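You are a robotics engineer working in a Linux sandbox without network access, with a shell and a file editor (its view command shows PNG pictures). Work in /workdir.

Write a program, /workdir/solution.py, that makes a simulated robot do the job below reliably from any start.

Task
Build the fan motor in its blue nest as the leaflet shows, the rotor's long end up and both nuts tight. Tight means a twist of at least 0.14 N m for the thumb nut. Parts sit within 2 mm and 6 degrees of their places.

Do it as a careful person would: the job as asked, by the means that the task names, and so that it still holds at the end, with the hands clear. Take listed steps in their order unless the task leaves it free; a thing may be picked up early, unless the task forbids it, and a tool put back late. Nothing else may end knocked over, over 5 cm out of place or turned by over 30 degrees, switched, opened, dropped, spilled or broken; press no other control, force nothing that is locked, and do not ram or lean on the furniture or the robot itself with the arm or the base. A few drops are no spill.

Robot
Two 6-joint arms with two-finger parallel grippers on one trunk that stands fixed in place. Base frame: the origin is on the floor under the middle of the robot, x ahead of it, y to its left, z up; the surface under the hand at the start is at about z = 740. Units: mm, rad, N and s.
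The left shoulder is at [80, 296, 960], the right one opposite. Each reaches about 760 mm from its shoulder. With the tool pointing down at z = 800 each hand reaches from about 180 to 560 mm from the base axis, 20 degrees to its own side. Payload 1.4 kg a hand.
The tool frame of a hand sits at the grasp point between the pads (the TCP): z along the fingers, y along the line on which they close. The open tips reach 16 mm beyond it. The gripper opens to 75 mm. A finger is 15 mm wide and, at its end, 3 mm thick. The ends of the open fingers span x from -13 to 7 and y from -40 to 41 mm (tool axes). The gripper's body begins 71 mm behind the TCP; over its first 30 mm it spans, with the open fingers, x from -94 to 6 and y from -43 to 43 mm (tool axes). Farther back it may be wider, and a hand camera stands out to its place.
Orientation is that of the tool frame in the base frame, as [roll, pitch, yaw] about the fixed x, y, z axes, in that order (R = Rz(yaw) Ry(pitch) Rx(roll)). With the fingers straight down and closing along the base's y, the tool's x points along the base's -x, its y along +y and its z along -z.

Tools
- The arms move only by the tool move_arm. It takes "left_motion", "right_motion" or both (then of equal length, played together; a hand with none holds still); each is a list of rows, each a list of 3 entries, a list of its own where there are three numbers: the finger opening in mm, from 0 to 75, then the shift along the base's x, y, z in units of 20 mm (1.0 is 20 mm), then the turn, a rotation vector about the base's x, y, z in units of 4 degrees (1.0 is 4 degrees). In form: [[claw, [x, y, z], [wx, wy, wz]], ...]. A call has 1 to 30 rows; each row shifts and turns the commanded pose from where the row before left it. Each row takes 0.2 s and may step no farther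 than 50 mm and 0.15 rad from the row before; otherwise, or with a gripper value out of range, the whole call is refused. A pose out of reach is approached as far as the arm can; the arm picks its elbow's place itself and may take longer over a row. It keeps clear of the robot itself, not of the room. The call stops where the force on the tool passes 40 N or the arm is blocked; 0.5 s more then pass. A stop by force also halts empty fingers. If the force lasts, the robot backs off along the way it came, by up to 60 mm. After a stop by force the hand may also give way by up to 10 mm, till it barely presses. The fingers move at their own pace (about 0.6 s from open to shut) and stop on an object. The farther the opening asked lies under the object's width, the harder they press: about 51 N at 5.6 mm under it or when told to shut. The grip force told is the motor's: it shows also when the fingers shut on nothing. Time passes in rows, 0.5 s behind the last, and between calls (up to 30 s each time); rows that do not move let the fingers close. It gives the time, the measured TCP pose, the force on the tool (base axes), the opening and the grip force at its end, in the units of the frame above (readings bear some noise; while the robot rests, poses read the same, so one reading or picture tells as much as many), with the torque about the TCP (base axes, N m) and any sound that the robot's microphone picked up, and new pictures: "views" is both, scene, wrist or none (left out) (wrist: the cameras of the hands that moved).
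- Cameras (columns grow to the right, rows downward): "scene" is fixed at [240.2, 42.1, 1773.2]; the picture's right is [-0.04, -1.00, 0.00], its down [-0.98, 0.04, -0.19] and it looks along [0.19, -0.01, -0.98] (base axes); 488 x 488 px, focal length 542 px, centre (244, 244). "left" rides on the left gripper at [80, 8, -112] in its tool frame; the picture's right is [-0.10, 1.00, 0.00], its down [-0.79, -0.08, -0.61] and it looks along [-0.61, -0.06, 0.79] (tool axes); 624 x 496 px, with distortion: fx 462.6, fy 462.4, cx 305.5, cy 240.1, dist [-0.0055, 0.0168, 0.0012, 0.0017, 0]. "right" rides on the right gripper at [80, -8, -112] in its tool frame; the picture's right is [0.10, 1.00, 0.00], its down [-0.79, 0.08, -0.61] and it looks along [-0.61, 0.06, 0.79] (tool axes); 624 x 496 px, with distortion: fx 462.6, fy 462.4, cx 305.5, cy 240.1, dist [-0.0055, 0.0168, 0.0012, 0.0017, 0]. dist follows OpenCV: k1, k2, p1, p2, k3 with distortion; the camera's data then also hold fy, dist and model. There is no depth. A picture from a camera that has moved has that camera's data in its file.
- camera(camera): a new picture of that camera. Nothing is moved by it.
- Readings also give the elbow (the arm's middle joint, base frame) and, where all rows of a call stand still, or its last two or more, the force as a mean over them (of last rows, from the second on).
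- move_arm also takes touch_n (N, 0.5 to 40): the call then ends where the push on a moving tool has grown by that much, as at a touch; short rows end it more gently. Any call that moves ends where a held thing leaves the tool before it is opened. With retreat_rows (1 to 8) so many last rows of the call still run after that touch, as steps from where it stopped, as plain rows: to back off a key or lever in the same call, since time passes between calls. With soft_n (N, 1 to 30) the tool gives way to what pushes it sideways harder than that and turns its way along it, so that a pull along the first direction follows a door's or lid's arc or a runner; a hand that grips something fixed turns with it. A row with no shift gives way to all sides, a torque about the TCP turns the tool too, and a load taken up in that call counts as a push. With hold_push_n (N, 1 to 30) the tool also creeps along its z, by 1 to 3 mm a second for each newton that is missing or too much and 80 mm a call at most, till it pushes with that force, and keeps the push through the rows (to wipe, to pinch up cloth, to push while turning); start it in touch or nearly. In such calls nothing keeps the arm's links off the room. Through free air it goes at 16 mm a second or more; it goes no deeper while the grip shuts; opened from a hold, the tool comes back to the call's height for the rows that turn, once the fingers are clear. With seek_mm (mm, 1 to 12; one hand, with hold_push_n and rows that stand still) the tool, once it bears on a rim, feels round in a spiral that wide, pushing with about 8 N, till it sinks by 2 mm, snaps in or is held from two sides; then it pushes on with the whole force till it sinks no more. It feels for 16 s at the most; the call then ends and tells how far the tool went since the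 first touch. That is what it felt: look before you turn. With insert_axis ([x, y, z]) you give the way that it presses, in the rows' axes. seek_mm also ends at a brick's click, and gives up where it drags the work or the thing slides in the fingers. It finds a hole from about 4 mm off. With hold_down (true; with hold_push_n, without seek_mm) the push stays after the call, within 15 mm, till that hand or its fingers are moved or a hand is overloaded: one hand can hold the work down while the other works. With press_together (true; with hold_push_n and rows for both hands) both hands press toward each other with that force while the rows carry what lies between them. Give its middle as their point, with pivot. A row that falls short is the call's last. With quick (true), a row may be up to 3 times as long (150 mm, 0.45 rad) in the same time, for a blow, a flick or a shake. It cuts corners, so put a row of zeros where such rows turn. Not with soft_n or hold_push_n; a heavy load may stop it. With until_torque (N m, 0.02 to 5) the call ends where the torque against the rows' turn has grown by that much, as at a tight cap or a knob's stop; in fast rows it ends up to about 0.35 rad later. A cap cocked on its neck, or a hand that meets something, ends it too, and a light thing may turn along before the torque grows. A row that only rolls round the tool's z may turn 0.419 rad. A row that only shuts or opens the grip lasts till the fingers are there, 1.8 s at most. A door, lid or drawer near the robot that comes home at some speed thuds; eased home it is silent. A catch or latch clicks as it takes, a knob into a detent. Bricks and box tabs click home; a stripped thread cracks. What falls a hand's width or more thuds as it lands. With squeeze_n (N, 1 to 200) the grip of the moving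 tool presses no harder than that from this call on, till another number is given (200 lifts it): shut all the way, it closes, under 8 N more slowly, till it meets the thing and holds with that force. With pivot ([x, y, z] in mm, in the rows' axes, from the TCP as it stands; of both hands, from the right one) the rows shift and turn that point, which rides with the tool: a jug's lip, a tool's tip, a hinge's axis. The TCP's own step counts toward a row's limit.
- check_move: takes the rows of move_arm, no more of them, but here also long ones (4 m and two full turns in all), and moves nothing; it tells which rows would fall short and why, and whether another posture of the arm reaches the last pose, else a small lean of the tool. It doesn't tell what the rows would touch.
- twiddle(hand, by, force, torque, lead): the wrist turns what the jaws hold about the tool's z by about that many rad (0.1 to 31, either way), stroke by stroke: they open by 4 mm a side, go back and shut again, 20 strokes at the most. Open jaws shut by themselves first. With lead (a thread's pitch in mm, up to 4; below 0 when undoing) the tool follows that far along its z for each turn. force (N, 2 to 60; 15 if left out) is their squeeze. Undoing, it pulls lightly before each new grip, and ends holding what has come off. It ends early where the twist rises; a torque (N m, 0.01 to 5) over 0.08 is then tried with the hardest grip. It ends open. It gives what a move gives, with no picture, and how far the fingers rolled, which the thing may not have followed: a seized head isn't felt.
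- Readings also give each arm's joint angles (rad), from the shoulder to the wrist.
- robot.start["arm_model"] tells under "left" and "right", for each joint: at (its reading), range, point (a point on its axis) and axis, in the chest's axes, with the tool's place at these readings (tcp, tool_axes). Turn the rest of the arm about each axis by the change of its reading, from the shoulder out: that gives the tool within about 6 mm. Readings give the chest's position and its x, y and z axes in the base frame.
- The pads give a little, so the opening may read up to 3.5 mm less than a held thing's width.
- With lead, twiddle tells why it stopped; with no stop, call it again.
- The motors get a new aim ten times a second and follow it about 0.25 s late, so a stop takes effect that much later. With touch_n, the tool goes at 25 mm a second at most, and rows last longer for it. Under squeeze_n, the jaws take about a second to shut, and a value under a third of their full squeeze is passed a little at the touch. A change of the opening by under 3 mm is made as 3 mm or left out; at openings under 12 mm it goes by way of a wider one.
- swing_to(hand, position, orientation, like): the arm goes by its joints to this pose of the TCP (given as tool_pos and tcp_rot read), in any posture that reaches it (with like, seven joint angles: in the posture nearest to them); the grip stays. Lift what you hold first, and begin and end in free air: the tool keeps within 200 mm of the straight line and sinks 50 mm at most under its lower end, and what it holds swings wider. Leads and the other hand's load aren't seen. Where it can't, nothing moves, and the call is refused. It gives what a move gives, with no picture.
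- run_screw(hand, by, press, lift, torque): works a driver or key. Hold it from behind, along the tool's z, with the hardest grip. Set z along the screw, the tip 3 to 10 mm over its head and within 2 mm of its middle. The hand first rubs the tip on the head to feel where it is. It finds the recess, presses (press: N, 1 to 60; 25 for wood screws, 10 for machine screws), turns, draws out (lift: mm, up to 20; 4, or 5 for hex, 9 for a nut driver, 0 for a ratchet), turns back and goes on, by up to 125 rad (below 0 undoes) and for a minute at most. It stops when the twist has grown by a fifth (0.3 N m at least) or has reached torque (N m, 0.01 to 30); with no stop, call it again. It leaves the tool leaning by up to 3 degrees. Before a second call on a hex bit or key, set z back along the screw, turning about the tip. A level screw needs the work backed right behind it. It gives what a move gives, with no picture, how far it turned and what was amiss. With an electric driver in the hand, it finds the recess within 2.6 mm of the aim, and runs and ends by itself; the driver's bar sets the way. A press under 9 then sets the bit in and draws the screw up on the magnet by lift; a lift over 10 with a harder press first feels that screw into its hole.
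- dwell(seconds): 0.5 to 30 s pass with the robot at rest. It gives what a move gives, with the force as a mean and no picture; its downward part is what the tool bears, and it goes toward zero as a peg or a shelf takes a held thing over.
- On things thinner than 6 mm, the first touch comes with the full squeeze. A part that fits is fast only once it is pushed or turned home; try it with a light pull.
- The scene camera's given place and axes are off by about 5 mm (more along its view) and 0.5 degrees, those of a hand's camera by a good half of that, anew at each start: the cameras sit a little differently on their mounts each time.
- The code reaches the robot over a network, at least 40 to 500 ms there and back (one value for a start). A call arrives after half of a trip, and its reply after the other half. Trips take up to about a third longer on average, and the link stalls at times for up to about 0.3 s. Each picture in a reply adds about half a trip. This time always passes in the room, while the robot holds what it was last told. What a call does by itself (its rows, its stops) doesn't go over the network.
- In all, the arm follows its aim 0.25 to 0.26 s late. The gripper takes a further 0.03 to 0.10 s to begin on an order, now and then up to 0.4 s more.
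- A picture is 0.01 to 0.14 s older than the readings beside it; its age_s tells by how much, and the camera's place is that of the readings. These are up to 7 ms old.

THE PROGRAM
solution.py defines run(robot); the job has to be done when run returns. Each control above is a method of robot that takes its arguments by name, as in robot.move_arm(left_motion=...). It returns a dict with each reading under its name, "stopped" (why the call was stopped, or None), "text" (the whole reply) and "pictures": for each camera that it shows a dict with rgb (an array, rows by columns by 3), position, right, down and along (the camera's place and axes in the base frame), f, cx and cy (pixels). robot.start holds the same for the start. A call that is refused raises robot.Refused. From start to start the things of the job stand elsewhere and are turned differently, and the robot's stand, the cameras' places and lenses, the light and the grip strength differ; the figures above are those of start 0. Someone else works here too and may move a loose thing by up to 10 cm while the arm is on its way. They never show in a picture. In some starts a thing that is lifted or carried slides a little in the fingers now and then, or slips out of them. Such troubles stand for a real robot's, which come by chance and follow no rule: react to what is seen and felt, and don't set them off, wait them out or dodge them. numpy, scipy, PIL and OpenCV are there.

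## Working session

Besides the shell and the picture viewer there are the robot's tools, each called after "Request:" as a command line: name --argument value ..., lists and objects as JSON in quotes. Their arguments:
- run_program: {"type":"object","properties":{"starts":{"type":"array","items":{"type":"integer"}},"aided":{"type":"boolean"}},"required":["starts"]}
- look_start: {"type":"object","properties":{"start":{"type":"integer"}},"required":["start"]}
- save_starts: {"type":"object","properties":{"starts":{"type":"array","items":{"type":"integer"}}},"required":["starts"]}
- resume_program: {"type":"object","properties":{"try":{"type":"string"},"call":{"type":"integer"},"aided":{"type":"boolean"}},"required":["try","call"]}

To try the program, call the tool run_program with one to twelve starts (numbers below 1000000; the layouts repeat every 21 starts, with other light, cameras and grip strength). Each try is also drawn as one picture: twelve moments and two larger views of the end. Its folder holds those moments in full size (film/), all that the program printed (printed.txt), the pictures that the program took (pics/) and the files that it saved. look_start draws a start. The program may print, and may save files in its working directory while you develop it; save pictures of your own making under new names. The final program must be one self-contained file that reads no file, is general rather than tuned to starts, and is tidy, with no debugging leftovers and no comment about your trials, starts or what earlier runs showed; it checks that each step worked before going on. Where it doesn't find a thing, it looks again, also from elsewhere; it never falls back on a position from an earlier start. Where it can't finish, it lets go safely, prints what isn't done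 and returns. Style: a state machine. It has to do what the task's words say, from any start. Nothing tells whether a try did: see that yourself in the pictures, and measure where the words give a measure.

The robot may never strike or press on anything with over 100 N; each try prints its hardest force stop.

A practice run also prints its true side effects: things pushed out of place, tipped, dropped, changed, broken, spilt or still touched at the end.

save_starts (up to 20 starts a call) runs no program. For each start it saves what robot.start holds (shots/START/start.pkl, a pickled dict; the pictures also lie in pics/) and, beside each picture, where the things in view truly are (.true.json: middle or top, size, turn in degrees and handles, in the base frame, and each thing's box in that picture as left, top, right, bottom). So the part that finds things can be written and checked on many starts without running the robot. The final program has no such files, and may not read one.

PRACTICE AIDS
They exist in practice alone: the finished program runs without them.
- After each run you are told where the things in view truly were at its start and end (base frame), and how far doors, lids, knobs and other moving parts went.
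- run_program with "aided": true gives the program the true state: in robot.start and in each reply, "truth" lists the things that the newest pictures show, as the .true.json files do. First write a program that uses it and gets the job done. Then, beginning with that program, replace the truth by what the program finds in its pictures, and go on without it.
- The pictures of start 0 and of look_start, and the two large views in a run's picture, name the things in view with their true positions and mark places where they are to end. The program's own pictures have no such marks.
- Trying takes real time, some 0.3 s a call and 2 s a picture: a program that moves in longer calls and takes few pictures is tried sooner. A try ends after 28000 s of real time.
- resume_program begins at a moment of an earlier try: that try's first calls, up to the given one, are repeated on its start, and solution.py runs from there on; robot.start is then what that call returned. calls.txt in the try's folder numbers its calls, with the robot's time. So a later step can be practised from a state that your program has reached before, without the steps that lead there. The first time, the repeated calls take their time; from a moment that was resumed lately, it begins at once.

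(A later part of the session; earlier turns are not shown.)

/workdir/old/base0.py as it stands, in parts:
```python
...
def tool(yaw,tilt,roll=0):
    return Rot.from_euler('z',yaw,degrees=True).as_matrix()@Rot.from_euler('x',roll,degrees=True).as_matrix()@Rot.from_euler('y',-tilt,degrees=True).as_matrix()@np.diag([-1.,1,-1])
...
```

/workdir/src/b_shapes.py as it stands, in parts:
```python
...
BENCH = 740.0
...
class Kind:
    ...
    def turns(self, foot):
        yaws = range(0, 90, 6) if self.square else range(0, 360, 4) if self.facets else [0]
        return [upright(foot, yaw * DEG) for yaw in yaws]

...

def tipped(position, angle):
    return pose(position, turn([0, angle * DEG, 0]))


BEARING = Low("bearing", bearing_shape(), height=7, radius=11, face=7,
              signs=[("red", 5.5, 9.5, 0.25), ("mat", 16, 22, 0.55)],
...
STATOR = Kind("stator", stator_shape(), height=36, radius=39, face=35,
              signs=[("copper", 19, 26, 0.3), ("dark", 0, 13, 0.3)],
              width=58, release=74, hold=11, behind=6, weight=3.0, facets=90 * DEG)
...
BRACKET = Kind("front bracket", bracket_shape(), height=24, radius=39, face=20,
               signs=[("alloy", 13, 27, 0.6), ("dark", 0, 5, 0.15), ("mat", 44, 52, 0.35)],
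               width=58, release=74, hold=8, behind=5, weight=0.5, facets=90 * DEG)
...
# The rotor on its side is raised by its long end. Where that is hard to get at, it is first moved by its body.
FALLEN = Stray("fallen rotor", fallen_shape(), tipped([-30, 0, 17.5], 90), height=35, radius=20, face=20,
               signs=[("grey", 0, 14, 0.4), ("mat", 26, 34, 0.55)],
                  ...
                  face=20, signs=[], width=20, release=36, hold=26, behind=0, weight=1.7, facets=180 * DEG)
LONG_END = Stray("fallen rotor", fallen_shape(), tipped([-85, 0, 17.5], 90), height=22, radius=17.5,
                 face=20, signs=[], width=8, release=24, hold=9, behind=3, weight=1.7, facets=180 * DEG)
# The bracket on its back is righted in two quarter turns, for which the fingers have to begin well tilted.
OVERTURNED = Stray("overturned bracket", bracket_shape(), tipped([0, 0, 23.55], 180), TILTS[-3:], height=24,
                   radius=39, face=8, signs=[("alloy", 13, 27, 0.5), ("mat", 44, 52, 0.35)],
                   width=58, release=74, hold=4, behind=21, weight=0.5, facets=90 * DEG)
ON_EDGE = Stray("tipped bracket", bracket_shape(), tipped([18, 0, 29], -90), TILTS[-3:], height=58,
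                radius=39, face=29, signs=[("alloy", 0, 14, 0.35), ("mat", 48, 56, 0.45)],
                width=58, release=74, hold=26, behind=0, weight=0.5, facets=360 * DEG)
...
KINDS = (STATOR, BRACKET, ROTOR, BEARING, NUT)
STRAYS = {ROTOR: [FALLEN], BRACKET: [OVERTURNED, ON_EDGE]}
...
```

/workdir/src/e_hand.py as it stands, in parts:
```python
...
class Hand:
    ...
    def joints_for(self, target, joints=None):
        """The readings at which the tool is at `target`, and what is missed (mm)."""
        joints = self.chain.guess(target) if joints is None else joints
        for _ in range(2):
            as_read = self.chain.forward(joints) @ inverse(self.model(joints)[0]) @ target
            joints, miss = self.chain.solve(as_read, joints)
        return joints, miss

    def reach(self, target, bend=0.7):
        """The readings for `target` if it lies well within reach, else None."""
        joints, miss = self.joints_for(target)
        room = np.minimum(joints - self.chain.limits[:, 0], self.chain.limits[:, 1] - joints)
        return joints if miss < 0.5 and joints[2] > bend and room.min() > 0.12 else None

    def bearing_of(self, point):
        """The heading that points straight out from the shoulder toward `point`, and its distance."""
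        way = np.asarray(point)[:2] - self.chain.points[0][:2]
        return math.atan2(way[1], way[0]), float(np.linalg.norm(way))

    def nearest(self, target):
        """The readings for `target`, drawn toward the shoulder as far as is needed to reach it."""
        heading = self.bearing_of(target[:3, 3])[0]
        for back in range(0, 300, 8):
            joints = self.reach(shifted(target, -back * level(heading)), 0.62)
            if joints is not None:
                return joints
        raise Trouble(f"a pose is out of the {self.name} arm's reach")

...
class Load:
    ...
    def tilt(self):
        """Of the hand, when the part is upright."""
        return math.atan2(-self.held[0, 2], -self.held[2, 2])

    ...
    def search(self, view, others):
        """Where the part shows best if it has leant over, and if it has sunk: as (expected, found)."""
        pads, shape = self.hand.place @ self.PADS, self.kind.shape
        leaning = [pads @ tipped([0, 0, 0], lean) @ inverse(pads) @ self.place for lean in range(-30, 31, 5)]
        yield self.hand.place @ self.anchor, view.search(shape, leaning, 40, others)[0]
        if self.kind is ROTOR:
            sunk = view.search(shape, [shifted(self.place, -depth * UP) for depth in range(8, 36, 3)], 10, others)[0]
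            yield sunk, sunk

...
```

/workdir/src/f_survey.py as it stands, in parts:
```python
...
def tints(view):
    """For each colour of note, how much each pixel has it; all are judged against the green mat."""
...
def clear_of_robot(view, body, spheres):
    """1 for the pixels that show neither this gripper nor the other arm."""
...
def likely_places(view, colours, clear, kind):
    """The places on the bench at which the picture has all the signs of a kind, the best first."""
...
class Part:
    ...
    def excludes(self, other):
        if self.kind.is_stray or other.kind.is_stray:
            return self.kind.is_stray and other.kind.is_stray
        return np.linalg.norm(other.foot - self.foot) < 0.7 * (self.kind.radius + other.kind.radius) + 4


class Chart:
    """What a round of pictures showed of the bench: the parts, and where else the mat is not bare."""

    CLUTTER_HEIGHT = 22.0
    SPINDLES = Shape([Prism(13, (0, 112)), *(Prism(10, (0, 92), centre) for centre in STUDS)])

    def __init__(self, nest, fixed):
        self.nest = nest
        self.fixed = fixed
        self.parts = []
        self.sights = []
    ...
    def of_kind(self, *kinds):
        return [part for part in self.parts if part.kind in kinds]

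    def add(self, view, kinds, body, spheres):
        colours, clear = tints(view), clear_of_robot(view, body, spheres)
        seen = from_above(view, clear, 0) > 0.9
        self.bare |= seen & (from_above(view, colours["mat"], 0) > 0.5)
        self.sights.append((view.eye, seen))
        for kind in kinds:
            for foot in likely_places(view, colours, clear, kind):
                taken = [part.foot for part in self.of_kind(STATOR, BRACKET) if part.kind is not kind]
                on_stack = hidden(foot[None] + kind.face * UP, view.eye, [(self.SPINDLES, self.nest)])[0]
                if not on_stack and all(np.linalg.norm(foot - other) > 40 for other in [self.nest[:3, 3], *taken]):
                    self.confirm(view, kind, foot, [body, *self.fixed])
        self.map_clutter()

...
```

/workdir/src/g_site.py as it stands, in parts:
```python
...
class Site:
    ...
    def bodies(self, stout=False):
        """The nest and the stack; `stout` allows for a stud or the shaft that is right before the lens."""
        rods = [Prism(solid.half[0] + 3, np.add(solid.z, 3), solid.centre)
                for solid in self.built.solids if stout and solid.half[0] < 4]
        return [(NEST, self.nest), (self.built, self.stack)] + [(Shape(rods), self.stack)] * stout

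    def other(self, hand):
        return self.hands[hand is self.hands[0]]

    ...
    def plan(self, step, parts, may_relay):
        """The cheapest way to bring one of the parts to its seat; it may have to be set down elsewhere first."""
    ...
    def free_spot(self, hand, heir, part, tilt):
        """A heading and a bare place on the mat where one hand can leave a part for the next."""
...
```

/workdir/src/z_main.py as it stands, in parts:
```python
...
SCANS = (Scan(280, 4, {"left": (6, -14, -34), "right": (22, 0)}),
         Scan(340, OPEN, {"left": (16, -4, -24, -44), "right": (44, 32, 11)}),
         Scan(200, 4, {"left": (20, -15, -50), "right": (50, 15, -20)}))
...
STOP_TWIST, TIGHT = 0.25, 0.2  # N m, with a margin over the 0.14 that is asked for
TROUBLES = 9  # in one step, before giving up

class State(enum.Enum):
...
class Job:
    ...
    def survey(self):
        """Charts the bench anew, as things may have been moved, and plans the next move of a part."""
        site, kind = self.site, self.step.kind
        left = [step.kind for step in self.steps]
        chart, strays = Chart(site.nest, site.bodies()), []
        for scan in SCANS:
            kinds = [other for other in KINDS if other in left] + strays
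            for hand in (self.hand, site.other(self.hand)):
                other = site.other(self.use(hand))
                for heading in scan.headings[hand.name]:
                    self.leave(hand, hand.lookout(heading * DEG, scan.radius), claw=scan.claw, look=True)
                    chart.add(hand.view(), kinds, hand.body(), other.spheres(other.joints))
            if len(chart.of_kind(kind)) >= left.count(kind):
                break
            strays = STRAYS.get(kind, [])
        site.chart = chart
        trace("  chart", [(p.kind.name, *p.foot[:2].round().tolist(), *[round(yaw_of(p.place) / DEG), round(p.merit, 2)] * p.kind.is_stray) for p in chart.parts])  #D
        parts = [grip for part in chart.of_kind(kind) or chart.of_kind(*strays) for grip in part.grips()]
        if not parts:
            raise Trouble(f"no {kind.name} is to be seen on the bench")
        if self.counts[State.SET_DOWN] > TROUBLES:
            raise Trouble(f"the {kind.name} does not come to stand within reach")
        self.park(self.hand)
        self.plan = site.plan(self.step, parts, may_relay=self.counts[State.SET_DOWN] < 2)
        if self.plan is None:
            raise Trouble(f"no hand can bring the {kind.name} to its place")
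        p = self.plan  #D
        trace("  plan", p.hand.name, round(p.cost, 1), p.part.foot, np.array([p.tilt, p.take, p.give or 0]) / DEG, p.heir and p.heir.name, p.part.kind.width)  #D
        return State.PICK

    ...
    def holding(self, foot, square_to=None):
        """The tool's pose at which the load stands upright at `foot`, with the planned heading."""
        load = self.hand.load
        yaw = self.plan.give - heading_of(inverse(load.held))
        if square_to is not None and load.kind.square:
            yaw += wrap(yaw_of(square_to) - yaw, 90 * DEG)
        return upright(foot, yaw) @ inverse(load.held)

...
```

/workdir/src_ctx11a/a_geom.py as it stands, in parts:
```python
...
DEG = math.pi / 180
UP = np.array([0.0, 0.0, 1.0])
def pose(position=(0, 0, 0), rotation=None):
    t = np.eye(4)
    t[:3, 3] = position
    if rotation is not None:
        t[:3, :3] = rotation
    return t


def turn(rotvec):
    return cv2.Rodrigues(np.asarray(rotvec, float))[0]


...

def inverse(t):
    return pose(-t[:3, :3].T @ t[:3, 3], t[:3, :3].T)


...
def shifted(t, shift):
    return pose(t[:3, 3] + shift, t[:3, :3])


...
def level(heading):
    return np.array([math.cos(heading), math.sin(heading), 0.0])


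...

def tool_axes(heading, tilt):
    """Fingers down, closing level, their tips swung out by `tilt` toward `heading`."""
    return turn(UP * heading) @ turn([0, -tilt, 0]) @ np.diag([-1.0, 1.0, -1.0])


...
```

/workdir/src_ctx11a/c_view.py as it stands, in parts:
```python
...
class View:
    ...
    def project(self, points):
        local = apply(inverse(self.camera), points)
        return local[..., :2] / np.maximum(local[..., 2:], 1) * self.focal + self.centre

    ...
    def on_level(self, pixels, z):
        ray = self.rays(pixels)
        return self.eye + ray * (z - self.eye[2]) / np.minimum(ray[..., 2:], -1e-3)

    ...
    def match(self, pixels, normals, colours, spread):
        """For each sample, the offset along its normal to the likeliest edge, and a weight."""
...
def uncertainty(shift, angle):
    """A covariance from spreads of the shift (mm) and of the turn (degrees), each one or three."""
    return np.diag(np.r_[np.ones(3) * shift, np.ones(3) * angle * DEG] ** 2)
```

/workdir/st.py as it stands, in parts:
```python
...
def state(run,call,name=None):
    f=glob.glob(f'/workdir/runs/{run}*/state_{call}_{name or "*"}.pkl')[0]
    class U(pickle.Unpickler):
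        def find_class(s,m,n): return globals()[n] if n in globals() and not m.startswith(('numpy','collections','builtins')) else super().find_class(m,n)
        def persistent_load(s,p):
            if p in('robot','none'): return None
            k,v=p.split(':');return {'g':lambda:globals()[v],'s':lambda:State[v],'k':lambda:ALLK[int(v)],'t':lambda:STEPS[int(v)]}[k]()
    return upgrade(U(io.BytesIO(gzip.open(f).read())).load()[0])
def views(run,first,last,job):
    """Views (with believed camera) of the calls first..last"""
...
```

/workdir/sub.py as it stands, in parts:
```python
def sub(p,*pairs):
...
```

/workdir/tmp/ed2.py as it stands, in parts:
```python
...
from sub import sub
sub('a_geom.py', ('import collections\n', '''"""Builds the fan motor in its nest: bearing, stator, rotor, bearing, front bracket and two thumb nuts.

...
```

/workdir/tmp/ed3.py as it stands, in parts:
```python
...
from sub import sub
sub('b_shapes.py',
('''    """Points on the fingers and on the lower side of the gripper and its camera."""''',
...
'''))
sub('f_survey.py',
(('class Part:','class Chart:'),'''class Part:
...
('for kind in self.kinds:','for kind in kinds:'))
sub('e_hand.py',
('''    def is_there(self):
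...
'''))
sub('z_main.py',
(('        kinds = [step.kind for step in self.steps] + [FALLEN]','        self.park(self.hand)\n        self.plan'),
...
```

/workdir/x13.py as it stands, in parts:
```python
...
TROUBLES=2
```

```bash
cd /workdir && cat > t17.py <<'EOF'
import sys,glob,re
for f in sorted(sum((glob.glob(f'/workdir/runs/{a}*/log.txt') for a in sys.argv[2:]),[])):
    out=f.split('/')[-2][-3:]+':';call=0
    for l in open(f):
        m=re.match(r'== (\w+) .* call (\d+)',l)
        if m: call=m[2]
        if l.startswith('  chart'):
            import numpy as np
            out+='\n  @%s '%call+' '.join(p[0][:4]+str([float(x) if x%1 else int(x) for x in p[1:]]).replace(' ','') for p in eval(l[8:]) if sys.argv[1] in p[0])
        m=re.match(r'  plan (\w)\w+ (\S+) \[.*?\] \[\s*(\S+)\s+(\S+).*\] \S+ (\d+)',l)
        if m: out+=f' {m[1]} c{float(m[2]):.0f} t{m[3]} h{float(m[4]):.0f} w{m[5]}';first=1
        m=re.search(r'see (\S+)',l)
        if m and first: out+=' see'+m[1];first=0
        m=re.search(r'stood \[(.*)\]',l)
        if m: out+=' stood'+str([round(float(x)) for x in m[1].split()[2:5]]).replace(' ','')
        if l.startswith('TROUBLE'): out+=' <<'+l[8:45].strip()+'>>'
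        if re.search(r'\{ \d+ ',l) and not re.search(r'taken|hardest at \d+ N \}',l): out+='{'+l.split('{')[1][:60].strip()+'}'
    print(out)
EOF
python t17.py bracket 079
```

```text
126:
  @14 fron[463,-233] r c4 t50. h-19 w58 see0.88 stood[1,-1,0]
  @39 tipp[399,-162,-82,0.4] r c11 t50. h98 w58 see0.89 stood[10,0,0]
  @76 fron[414,-240] r c2 t50. h-1 w58 see0.33 <<PICK the front bracket is no longer w>>
  @94 over[419,-239,84,0.58] l c41 t46. h-96 w58 see0.96 stood[-1,0,0]
  @136  <<SURVEY no front bracket is to be seen>>
  @160 tipp[322,39,-125,0.3] <<SURVEY the front bracket does not com>>
127:
  @14 fron[549,-97] r c0 t50. h19 w58 see0.87 stood[1,0,0]
  @39 tipp[397,-163,-82,0.44] r c11 t50. h98 w58 see0.88 stood[11,0,0]
  @77 fron[413,-242] r c3 t50. h-8 w58 see0.36 <<PICK the front bracket is no longer w>>
  @95 over[418,-239,83,0.59] l c40 t46. h-97 w58 see0.93 <<SET_DOWN a pose is out of the left ar>> <<SET_DOWN a pose is out of the left ar>>
129:
  @14 fron[390,-65] l c5 t50. h-14 w58 see0.91 stood[0,0,0]
  @38 fron[399,19] l c0 t50. h-40 w58 see0.9 stood[0,0,0]
  @62 tipp[361,101,72,0.34] l c11 t50. h-108 w58 see0.88 stood[10,0,0]
  @101 over[317,42,60,0.56] <<SURVEY the front bracket does not com>>
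  @125 over[318,42,60,0.58] <<SURVEY the front bracket does not com>>
  @148 over[317,42,59,0.56] <<SURVEY the front bracket does not com>>
130:
  @14 fron[354,-194] l c4 t50. h-35 w58 see0.91 stood[1,0,0]
  @38 tipp[380,121,-134,0.43] r c1 t50. h46 w58 see0.82 stood[15,-1,0]
  @78 over[421,-242,25,0.47] r c41 t46. h25 w58 see0.91 stood[3,0,1]
  @116 tipp[398,-341,68,0.34] <<SURVEY the front bracket does not com>>
  @139 tipp[397,-340,68,0.37] <<SURVEY the front bracket does not com>>
  @163 tipp[397,-341,68,0.35] <<SURVEY the front bracket does not com>>
131:
  @14 fron[440,-295] r c3 t50. h-19 w58 see0.9 stood[2,0,1]
  @37 tipp[398,-163,127,0.37] l c0 t50. h-53 w58 see0.92 stood[10,0,0]
  @75 over[401,167,52,0.47] r c38 t46. h52 w58 see0.99 <<SET_DOWN a pose is out of the right a>> <<SET_DOWN a pose is out of the right a>> <<SET_DOWN a pose is out of the right a>>
132:
  @14 fron[531,-284] r c5 t50. h33 w58 see0.9 stood[2,0,0]
  @38 tipp[417,-240,-96,0.46] r c11 t50. h84 w58 see0.9 stood[13,0,0]
  @76 over[399,-161,37,0.34] fron[392,-163] l c109 t50. h-54 w58 see0.31 <<PICK the front bracket is no longer w>>
  @94 fron[393,-163] r c1 t50. h31 w58 see0.38 <<PICK the front bracket is no longer w>>
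  @113 fron[392,-160] l c10 t50. h-59 w58 see0.31 <<PICK the front bracket is no longer w>>
135:
  @14 fron[374,162] l c6 t50. h14 w58 see0.89 stood[1,0,0]
  @39 tipp[316,45,59,0.32] l c11 t50. h-121 w58 see0.83 stood[8,0,0]
  @78 over[317,41,60,0.52] r c30 t46. h60 w58 see0.9 stood[2,0,0]
  @118 tipp[381,-121,105,0.41] <<SURVEY the front bracket does not com>>
  @141 tipp[382,-120,105,0.43] <<SURVEY the front bracket does not com>>
  @165 tipp[381,-120,105,0.47] <<SURVEY the front bracket does not com>>
136:
  @14 fron[389,121] l c5 t50. h-62 w58 see0.91 stood[3,0,-1]
  @37 fron[482,418] l c0 t50. h16 w58 see0.9 stood[-1,0,0]
  @61 tipp[396,197,-121,0.36] r c0 t50. h59 w58 see0.78 stood[13,0,0]
  @100 over[383,-120,44,0.58] fron[378,-125] <<SURVEY the front bracket does not com>>
  @115 over[383,-120,44,0.53] fron[378,-124] <<SURVEY the front bracket does not com>>
  @130 over[382,-119,44,0.55] fron[377,-124] <<SURVEY the front bracket does not com>>
```

```bash
cd /workdir && python - <<'EOF'
from st import *
for run,c in (('079_start127',129),('079_start131',106)):
    job=state(run,c,'SET_DOWN');h=job.hand;print(h.load.kind.name,h.load.tilt/DEG)
    f=job.site.free_spot(h,h,job.plan.part,h.load.tilt);print(f,h.bearing_of(f[1]))
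    job.plan.give=f[0]
    for up in (0,25,50,100,150):
        t=job.holding(f[1]+up*UP);print(up,h.reach(t) is not None,h.joints_for(t))
EOF
cat > t18.py <<'EOF'
from st import *
import re,multiprocessing as mp
def one(a):
    run,c,c2=a;job=state(run,c,'SURVEY');out=''
    for v in views(run,c,c2,job):
        col=tints(v);clear=clear_of_robot(v,v.body,[]);row=[]
        for kind in (BRACKET,OVERTURNED,ON_EDGE):
            best=0
            for foot in likely_places(v,col,clear,kind):
                if np.linalg.norm(foot-job.site.nest[:3,3])<60 or foot[0]>600: continue
                others=[v.body,*job.site.bodies()]
                start = v.search(kind.shape, kind.turns(foot), 10 if kind.is_stray else 4, others)[0]
                start[:3, 3] = v.on_level(v.project(start[:3, 3]), BENCH)
                fit = v.fit(kind.shape, start, uncertainty([4, 4, 0.1], [0.1, 0.1, 4]), others)
                if fit.count>=50: best=max(best,fit.agreement)
            row.append(round(best*100))
        if max(row)>55: out+=' %d/%d/%d'%tuple(row)
    return run[-3:]+' @%d'%c+out
if __name__=='__main__':
    A=[('079_start126',14,21),('079_start126',76,90),('079_start126',136,157),('079_start132',76,90),('079_start136',100,113),('079_start136',37,44),('079_start135',39,61),('079_start129',38,45),('079_start130',14,21)]
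    with mp.Pool(3) as p: print('\n'.join(p.map(one,A)))
EOF
python t18.py
```

```text
tipped bracket -43.89516255513285
(-0.918253259016657, array([400., 440., 740.])) (0.39074367997909026, 367.8676319575488)
0 True (array([-0.03,  1.05,  1.35,  1.19,  2.17, -0.77]), 0.0008220486030988145)
25 True (array([-0.04,  0.99,  1.35,  1.25,  2.17, -0.77]), 0.0004896797823255716)
50 True (array([-0.04,  0.94,  1.33,  1.32,  2.17, -0.77]), 0.0002844132125766709)
100 False (array([-0.04,  0.86,  1.27,  1.46,  2.17, -0.77]), 6.98680847343121e-05)
150 False (array([-0.04,  0.8 ,  1.16,  1.54,  2.17, -0.77]), 23.717344613561067)
tipped bracket -43.877314818942914
(-0.9184218590717957, array([ 400., -160.,  740.])) (0.39057507992395146, 367.7555749129554)
0 True (array([-0.03,  1.02,  1.42,  1.21,  0.93,  0.83]), 0.000153126267036284)
25 True (array([-0.03,  0.96,  1.42,  1.27,  0.93,  0.83]), 0.00015732410887510652)
50 True (array([-0.03,  0.91,  1.41,  1.34,  0.93,  0.83]), 0.00015943494595111759)
100 False (array([-0.03,  0.82,  1.35,  1.48,  0.93,  0.83]), 0.0001591608406359798)
150 False (array([-0.03,  0.77,  1.25,  1.54,  0.93,  0.82]), 30.092287025479187)multiprocessing.pool.RemoteTraceback: 
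"""
Traceback (most recent call last):
  File "/workdir/t18.py", line 4, in one
    run,c,c2=a;job=state(run,c,'SURVEY');out=''
                   ~~~~~^^^^^^^^^^^^^^^^
  File "/workdir/st.py", line 11, in state
    return upgrade(U(io.BytesIO(gzip.open(f).read())).load()[0])
                   ~~~~~~~~~~~~~~~~~~~~~~~~~~~~~~~~~~~~~~~^^
  File "/workdir/st.py", line 10, in persistent_load
    k,v=p.split(':');return {'g':lambda:globals()[v],'s':lambda:State[v],'k':lambda:ALLK[int(v)],'t':lambda:STEPS[int(v)]}[k]()
                            ~~~~~~~~~~~~~~~~~~~~~~~~~~~~~~~~~~~~~~~~~~~~~~~~~~~~~~~~~~~~~~~~~~~~~~~~~~~~~~~~~~~~~~~~~~~~~~~~~^^
  File "/workdir/st.py", line 10, in <lambda>
    k,v=p.split(':');return {'g':lambda:globals()[v],'s':lambda:State[v],'k':lambda:ALLK[int(v)],'t':lambda:STEPS[int(v)]}[k]()
                                                                                    ~~~~^^^^^^^^
IndexError: tuple index out of range
"""

The above exception was the direct cause of the following exception:

Traceback (most recent call last):
  File "/workdir/t18.py", line 21, in <module>
    with mp.Pool(3) as p: print('\n'.join(p.map(one,A)))
                                          ~~~~~^^^^^^^
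IndexError: tuple index out of range
```

```bash
cd /workdir && sed -i 's/ALLK\[int(v)\]/ALLK[min(9,int(v))]/' st.py && python t18.py 2>&1 | tail -12
```

```text
126 @14 87/44/30 52/87/33 57/80/42
126 @76 86/47/30 55/85/37 60/85/46
126 @136 84/44/28 56/87/34 0/0/58 0/0/83
132 @76 56/87/56 64/84/42 57/88/42 67/82/44 70/94/50 64/93/52
136 @100 87/41/45 54/86/38 86/46/38 50/83/45 51/75/36 58/85/51 63/94/32
136 @37 50/82/44 60/87/37
135 @39 0/0/64 0/0/64 0/0/69 0/0/79
129 @38 53/85/36 91/42/49
130 @14 91/49/30 0/0/74 0/0/57
```

```bash
cd /workdir && python - <<'EOF'
from sub import sub
sub('a_geom.py',('''def tool_axes(''','''def tilt_of(tool):
    return math.atan2(-tool[2, 0], -tool[2, 2])


def tool_axes('''),
('''def inverse(t):''','''def tipped(position, pitch):
    return pose(position, turn([0, pitch, 0]))


def inverse(t):'''))
sub('b_shapes.py',('''def tipped(position, angle):
    return pose(position, turn([0, angle * DEG, 0]))


''',''),('[-30, 0, 17.5], 90)','[-30, 0, 17.5], 90 * DEG)'),('[-85, 0, 17.5], 90)','[-85, 0, 17.5], 90 * DEG)'),('23.55], 180)','23.55], 180 * DEG)'),('29], -90)','29], -90 * DEG)'))
sub('e_hand.py',('tipped([0, 0, 0], lean)','tipped([0, 0, 0], lean * DEG)'),
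('''        return math.atan2(-self.held[0, 2], -self.held[2, 2])''','''        return tilt_of(inverse(self.held))'''),
(('    def nearest(','            if joints is not None:'),'''    def nearest(self, target):
        """The readings for `target`, drawn toward the shoulder and out of a backward tilt as far as is needed."""
        heading = self.bearing_of(target[:3, 3])[0]
        for back in range(0, 300, 8):
            righted = target @ tipped([0, 0, 0], np.clip(tilt_of(target), -back * DEG / 2, 0))
            joints = self.reach(shifted(righted, -back * level(heading)), 0.62)
'''))
sub('f_survey.py',(('        if self.kind.is_stray or other','\n\nclass Chart'),
'''        too_near = np.linalg.norm(other.foot - self.foot) < 0.7 * (self.kind.radius + other.kind.radius) + 4
        return too_near or self.kind.is_stray and other.kind.is_stray
'''),
('''[part.foot for part in self.of_kind(STATOR, BRACKET) if part.kind is not kind]''',
 '''[part.foot for part in self.parts if part.kind.square and part.kind.radius > kind.radius]'''))
sub('z_main.py',('''        chart, strays = Chart(site.nest, site.bodies()), []
        for scan in SCANS:
            kinds = [other for other in KINDS if other in left] + strays
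''','''        chart, strays = Chart(site.nest, site.bodies()), STRAYS.get(kind, [])
        for scan in SCANS:
            may_have_fallen = self.counts[State.PICK] > 0 or scan is not SCANS[0]
            kinds = [other for other in KINDS if other in left] + strays * may_have_fallen
'''),('''                break
            strays = STRAYS.get(kind, [])
''','''                break
'''),('self.counts[State.SET_DOWN] > TROUBLES','self.counts[State.SET_DOWN] > SET_DOWNS'),
('TROUBLES = 9  # in one step, before giving up','TROUBLES, SET_DOWNS = 9, 9  # in one step, before giving up'))
EOF
python build.py dev x13.py
```

```text
(no output)
```

Request:
run_program --starts '[126,127,129,131,132,136]' --aided true

```text
start 126: the program ran to its end; ended at 97 s after 36 calls; force stops 0; side effects: mo front is still touched; picture: runs/080_start126/film.png
truly, at the start (base frame, mm): ball bearing middle [375.0, 290.0, 743.0], turned 59.0 degrees; ball bearing middle [471.0, 242.0, 743.0], turned 153.0 degrees; wound stator middle [564.0, 305.0, 758.0], turned -24.0 degrees; rotor middle [667.0, 159.0, 786.0], turned -28.0 degrees; front motor bracket middle [454.0, -231.0, 752.0], turned 71.0 degrees; thumb nut middle [640.0, 85.0, 746.0], turned -143.0 degrees; thumb nut middle [513.0, -36.0, 746.0], turned 20.0 degrees; rear motor bracket middle [535.0, 90.0, 783.0], turned -90.0 degrees
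truly, at the end (base frame, mm): ball bearing middle [375.0, 290.0, 743.0], turned 59.0 degrees; ball bearing middle [471.0, 242.0, 743.0], turned 153.0 degrees; wound stator middle [564.0, 305.0, 758.0], turned -24.0 degrees; rotor middle [667.0, 159.0, 786.0], turned -28.0 degrees; front motor bracket middle [376.0, -244.0, 781.0], turned 71.0 degrees; thumb nut middle [640.0, 85.0, 746.0], turned -143.0 degrees; thumb nut middle [513.0, -36.0, 746.0], turned 20.0 degrees; rear motor bracket middle [535.0, 90.0, 783.0], turned -90.0 degrees
<<27 a pose is out of the right arm's reach>> <<30 a pose is out of the right arm's reach>> Not done: front bracket, lower bearing, stator, rotor, upper bearing, first nut, second nut. Last trouble: a pose is out of the right arm's reach.
<<33 a pose is out of the right arm's reach>> The right hand stays where it is: a pose is out of the right arm's reach.

start 127: the program ran to its end; ended at 92 s after 40 calls; force stops 0; side effects: mo front is still touched; picture: runs/080_start127/film.png
truly, at the start (base frame, mm): ball bearing middle [447.0, 117.0, 743.0], turned 10.0 degrees; ball bearing middle [554.0, 414.0, 743.0], turned 34.0 degrees; wound stator middle [650.0, 172.0, 758.0], turned -180.0 degrees; rotor middle [419.0, 237.0, 786.0], turned -60.0 degrees; front motor bracket middle [553.0, -96.0, 752.0], turned 109.0 degrees; thumb nut middle [331.0, 111.0, 746.0], turned -154.0 degrees; thumb nut middle [543.0, -180.0, 746.0], turned -48.0 degrees; rear motor bracket middle [535.0, 190.0, 783.0], turned -90.0 degrees
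truly, at the end (base frame, mm): ball bearing middle [447.0, 117.0, 743.0], turned 10.0 degrees; ball bearing middle [554.0, 414.0, 743.0], turned 34.0 degrees; wound stator middle [650.0, 172.0, 758.0], turned -180.0 degrees; rotor middle [419.0, 237.0, 786.0], turned -60.0 degrees; front motor bracket middle [443.0, -135.0, 778.0], turned 109.0 degrees; thumb nut middle [331.0, 111.0, 746.0], turned -154.0 degrees; thumb nut middle [543.0, -180.0, 746.0], turned -48.0 degrees; rear motor bracket middle [535.0, 190.0, 783.0], turned -90.0 degrees; motor leaflet middle [805.0, 139.0, 873.0], turned -93.0 degrees
<<31 a pose is out of the right arm's reach>> <<34 a pose is out of the right arm's reach>> Not done: front bracket, lower bearing, stator, rotor, upper bearing, first nut, second nut. Last trouble: a pose is out of the right arm's reach.
<<37 a pose is out of the right arm's reach>> The right hand stays where it is: a pose is out of the right arm's reach.

start 129: the program ran to its end; ended at 75 s after 38 calls; force stops 0; side effects: mo front is still touched; picture: runs/080_start129/film.png
truly, at the start (base frame, mm): ball bearing middle [472.0, 294.0, 743.0], turned -137.0 degrees; ball bearing middle [496.0, -4.0, 743.0], turned 70.0 degrees; wound stator middle [631.0, 168.0, 758.0], turned -161.0 degrees; rotor middle [515.0, -62.0, 786.0], turned -133.0 degrees; front motor bracket middle [390.0, -64.0, 752.0], turned 76.0 degrees; thumb nut middle [582.0, 289.0, 746.0], turned -27.0 degrees; thumb nut middle [424.0, 184.0, 746.0], turned -149.0 degrees; rear motor bracket middle [535.0, 140.0, 783.0], turned -90.0 degrees
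truly, at the end (base frame, mm): ball bearing middle [472.0, 294.0, 743.0], turned -137.0 degrees; ball bearing middle [496.0, -4.0, 743.0], turned 70.0 degrees; wound stator middle [631.0, 168.0, 758.0], turned -161.0 degrees; rotor middle [515.0, -62.0, 786.0], turned -133.0 degrees; front motor bracket middle [321.0, 13.0, 780.0], turned 75.0 degrees; thumb nut middle [582.0, 289.0, 746.0], turned -27.0 degrees; rear motor bracket middle [535.0, 140.0, 783.0], turned -90.0 degrees
<<29 a pose is out of the left arm's reach>> <<32 a pose is out of the left arm's reach>> Not done: front bracket, lower bearing, stator, rotor, upper bearing, first nut, second nut. Last trouble: a pose is out of the left arm's reach.
<<35 a pose is out of the left arm's reach>> The left hand stays where it is: a pose is out of the left arm's reach.

start 131: the program ran to its end; ended at 76 s after 38 calls; force stops 0; side effects: mo front is still touched; picture: runs/080_start131/film.png
truly, at the start (base frame, mm): ball bearing middle [431.0, -84.0, 743.0], turned 134.0 degrees; ball bearing middle [648.0, 218.0, 743.0], turned 31.0 degrees; wound stator middle [393.0, 3.0, 758.0], turned -178.0 degrees; rotor middle [619.0, 61.0, 786.0], turned 45.0 degrees; front motor bracket middle [424.0, -304.0, 752.0], turned -109.0 degrees; thumb nut middle [655.0, -30.0, 746.0], turned -157.0 degrees; thumb nut middle [518.0, -383.0, 746.0], turned 24.0 degrees; rear motor bracket middle [535.0, -10.0, 783.0], turned -90.0 degrees
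truly, at the end (base frame, mm): ball bearing middle [431.0, -84.0, 743.0], turned 134.0 degrees; ball bearing middle [648.0, 218.0, 743.0], turned 31.0 degrees; wound stator middle [393.0, 3.0, 758.0], turned -178.0 degrees; rotor middle [619.0, 61.0, 786.0], turned 45.0 degrees; front motor bracket middle [356.0, -305.0, 780.0], turned -109.0 degrees; thumb nut middle [655.0, -30.0, 746.0], turned -157.0 degrees; thumb nut middle [518.0, -383.0, 746.0], turned 24.0 degrees; rear motor bracket middle [535.0, -10.0, 783.0], turned -90.0 degrees
<<29 a pose is out of the right arm's reach>> <<32 a pose is out of the right arm's reach>> Not done: front bracket, lower bearing, stator, rotor, upper bearing, first nut, second nut. Last trouble: a pose is out of the right arm's reach.
<<35 a pose is out of the right arm's reach>> The right hand stays where it is: a pose is out of the right arm's reach.

start 132: the program ran to its end; ended at 88 s after 38 calls; force stops 0; side effects: mo front is still touched; picture: runs/080_start132/film.png
truly, at the start (base frame, mm): ball bearing middle [424.0, -34.0, 743.0], turned -44.0 degrees; ball bearing middle [519.0, 102.0, 743.0], turned 67.0 degrees; wound stator middle [565.0, 215.0, 758.0], turned -113.0 degrees; rotor middle [461.0, 23.0, 786.0], turned -98.0 degrees; front motor bracket middle [548.0, -287.0, 752.0], turned -144.0 degrees; thumb nut middle [431.0, 91.0, 746.0], turned -148.0 degrees; thumb nut middle [600.0, 130.0, 746.0], turned 106.0 degrees; rear motor bracket middle [585.0, -10.0, 783.0], turned -90.0 degrees
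truly, at the end (base frame, mm): ball bearing middle [424.0, -34.0, 743.0], turned -44.0 degrees; ball bearing middle [519.0, 102.0, 743.0], turned 67.0 degrees; wound stator middle [565.0, 215.0, 758.0], turned -113.0 degrees; rotor middle [461.0, 23.0, 786.0], turned -98.0 degrees; front motor bracket middle [458.0, -295.0, 778.0], turned -143.0 degrees; thumb nut middle [431.0, 91.0, 746.0], turned -148.0 degrees; thumb nut middle [600.0, 130.0, 746.0], turned 106.0 degrees; rear motor bracket middle [585.0, -10.0, 783.0], turned -90.0 degrees
<<29 a pose is out of the right arm's reach>> <<32 a pose is out of the right arm's reach>> Not done: front bracket, lower bearing, stator, rotor, upper bearing, first nut, second nut. Last trouble: a pose is out of the right arm's reach.
<<35 a pose is out of the right arm's reach>> The right hand stays where it is: a pose is out of the right arm's reach.

start 136: the program ran to its end; ended at 82 s after 38 calls; force stops 0; side effects: mo front is still touched; picture: runs/080_start136/film.png
truly, at the start (base frame, mm): ball bearing middle [447.0, 14.0, 743.0], turned -66.0 degrees; ball bearing middle [522.0, 347.0, 743.0], turned 114.0 degrees; wound stator middle [660.0, 298.0, 758.0], turned 90.0 degrees; rotor middle [377.0, 37.0, 786.0], turned -85.0 degrees; front motor bracket middle [386.0, 133.0, 752.0], turned 27.0 degrees; thumb nut middle [391.0, 314.0, 746.0], turned 116.0 degrees; thumb nut middle [504.0, -53.0, 746.0], turned 100.0 degrees; rear motor bracket middle [535.0, 190.0, 783.0], turned -90.0 degrees
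truly, at the end (base frame, mm): ball bearing middle [447.0, 14.0, 743.0], turned -66.0 degrees; ball bearing middle [522.0, 347.0, 743.0], turned 114.0 degrees; wound stator middle [660.0, 298.0, 758.0], turned 90.0 degrees; rotor middle [432.0, 57.0, 758.0], turned -70.0 degrees; front motor bracket middle [320.0, 46.0, 777.0], turned 27.0 degrees; thumb nut middle [391.0, 314.0, 746.0], turned 116.0 degrees; thumb nut middle [504.0, -53.0, 746.0], turned 100.0 degrees; rear motor bracket middle [535.0, 190.0, 783.0], turned -90.0 degrees
<<29 a pose is out of the right arm's reach>> <<32 a pose is out of the right arm's reach>> Not done: front bracket, lower bearing, stator, rotor, upper bearing, first nut, second nut. Last trouble: a pose is out of the right arm's reach.
<<35 a pose is out of the right arm's reach>> The right hand stays where it is: a pose is out of the right arm's reach.
```

```bash
cd /workdir && python t17.py bracket 080
```

```text
126:
  @14 fron[461,-232] r c4 t50. h-19 w58 see0.87 <<SET_DOWN a pose is out of the right a>> <<SET_DOWN a pose is out of the right a>> <<SET_DOWN a pose is out of the right a>>
127:
  @14 fron[554,-98] r c0 t50. h21 w58 see0.9 <<SET_DOWN a pose is out of the right a>> <<SET_DOWN a pose is out of the right a>> <<SET_DOWN a pose is out of the right a>>
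129:
  @14 fron[391,-65] l c5 t50. h-14 w58 see0.89 <<SET_DOWN a pose is out of the left ar>> <<SET_DOWN a pose is out of the left ar>> <<SET_DOWN a pose is out of the left ar>>
131:
  @14 fron[442,-298] r c3 t50. h-19 w58 see0.91 <<SET_DOWN a pose is out of the right a>> <<SET_DOWN a pose is out of the right a>> <<SET_DOWN a pose is out of the right a>>
132:
  @14 fron[534,-286] r c5 t50. h33 w58 see0.91 <<SET_DOWN a pose is out of the right a>> <<SET_DOWN a pose is out of the right a>> <<SET_DOWN a pose is out of the right a>>
136:
  @14 fron[388,124] r c4 t50. h27 w58 see0.89 <<SET_DOWN a pose is out of the right a>> <<SET_DOWN a pose is out of the right a>> <<SET_DOWN a pose is out of the right a>>
```

```bash
cd /workdir && grep -n "def tilt_of\|tipped" src/*.py x13.py && cat x13.py && wc -l src/*.py
```

```text
src/a_geom.py:50:def tipped(position, pitch):
src/a_geom.py:105:def tilt_of(tool):
src/b_shapes.py:281:FALLEN = Stray("fallen rotor", fallen_shape(), tipped([-30, 0, 17.5], 90 * DEG), height=35, radius=20, face=20,
src/b_shapes.py:286:LONG_END = Stray("fallen rotor", fallen_shape(), tipped([-85, 0, 17.5], 90 * DEG), height=22, radius=17.5,
src/b_shapes.py:290:OVERTURNED = Stray("overturned bracket", bracket_shape(), tipped([0, 0, 23.55], 180 * DEG), TILTS[-3:], height=24,
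src/b_shapes.py:293:ON_EDGE = Stray("tipped bracket", bracket_shape(), tipped([18, 0, 29], -90 * DEG), TILTS[-3:], height=58,
src/e_hand.py:159:            righted = target @ tipped([0, 0, 0], np.clip(tilt_of(target), -back * DEG / 2, 0))
src/e_hand.py:429:        leaning = [pads @ tipped([0, 0, 0], lean * DEG) @ inverse(pads) @ self.place for lean in range(-30, 31, 5)]
x13.py:7:_EDGE2=Stray("tipped bracket", bracket_shape(), tipped([-18, 0, 29], 90), TILTS[-3:], height=58,radius=39, face=29, signs=[],width=58, release=74, hold=26, behind=0, weight=0.5, facets=360 * DEG)
# overturns the bracket by two reverse quarter turns, to practise righting it
import random
_init=Job.__init__
def init(self,robot):
    _init(self,robot);self.steps=[STEPS[4]]+list(STEPS[:4])+list(STEPS[5:]);self.flips=0
Job.__init__=init
_EDGE2=Stray("tipped bracket", bracket_shape(), tipped([-18, 0, 29], 90), TILTS[-3:], height=58,radius=39, face=29, signs=[],width=58, release=74, hold=26, behind=0, weight=0.5, facets=360 * DEG)
ALLK=ALLK+(_EDGE2,)
_grips=Part.grips
def grips(self):
    if PHASE[0]==0 and self.kind is ON_EDGE: return [Part(_EDGE2,upright(self.foot,yaw_of(self.place)+math.pi),self.merit,self)]
    return _grips(self)
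Part.grips=grips
PHASE=[0]
QUARTER_TURNS.update({BRACKET:_EDGE2,_EDGE2:OVERTURNED});BRACKET.tilts=TILTS[-3:]
_plan=Site.plan
def plan(self,step,parts,may_relay):
    if parts[0].kind is OVERTURNED and PHASE[0]==0: PHASE[0]=1;del QUARTER_TURNS[BRACKET];BRACKET.tilts=TILTS;print('overturned',end=' ')
    if PHASE[0]==0:
        (c,take),h,t=min(((self.taking(h,parts[0],t),h,t) for h in self.hands for t in TILTS[-2:]),key=lambda x:x[0][0])
        return Plan(c,h,parts[0],t,take,heir=h) if c<np.inf else None
    return _plan(self,step,parts,may_relay)
Site.plan=plan
_fs=Site.free_spot
def fs(self,hand,heir,part,tilt):
    return _fs(self,hand,heir,Part(ON_EDGE,part.place,0) if part.kind is _EDGE2 else Part(BRACKET,part.place,0) if PHASE[0]==0 else part,tilt)
Site.free_spot=fs
def _insert(self):
    print('righted at call',self.robot.n);self.plan.give=self.plan.take;self.stand(self.plan.part.foot);return State.END
Job.insert=_insert
_rc=Job.recover
def _rec_(self):
    print('<<%d %s>>'%(self.robot.n,self.trouble[:50]),end=' ');return _rc(self)
Job.recover=_rec_
TROUBLES=2
   296 src/a_geom.py
   329 src/b_shapes.py
   149 src/c_view.py
    59 src/d_arm.py
   455 src/e_hand.py
   193 src/f_survey.py
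   233 src/g_site.py
   646 src/z_main.py
  2360 total
```

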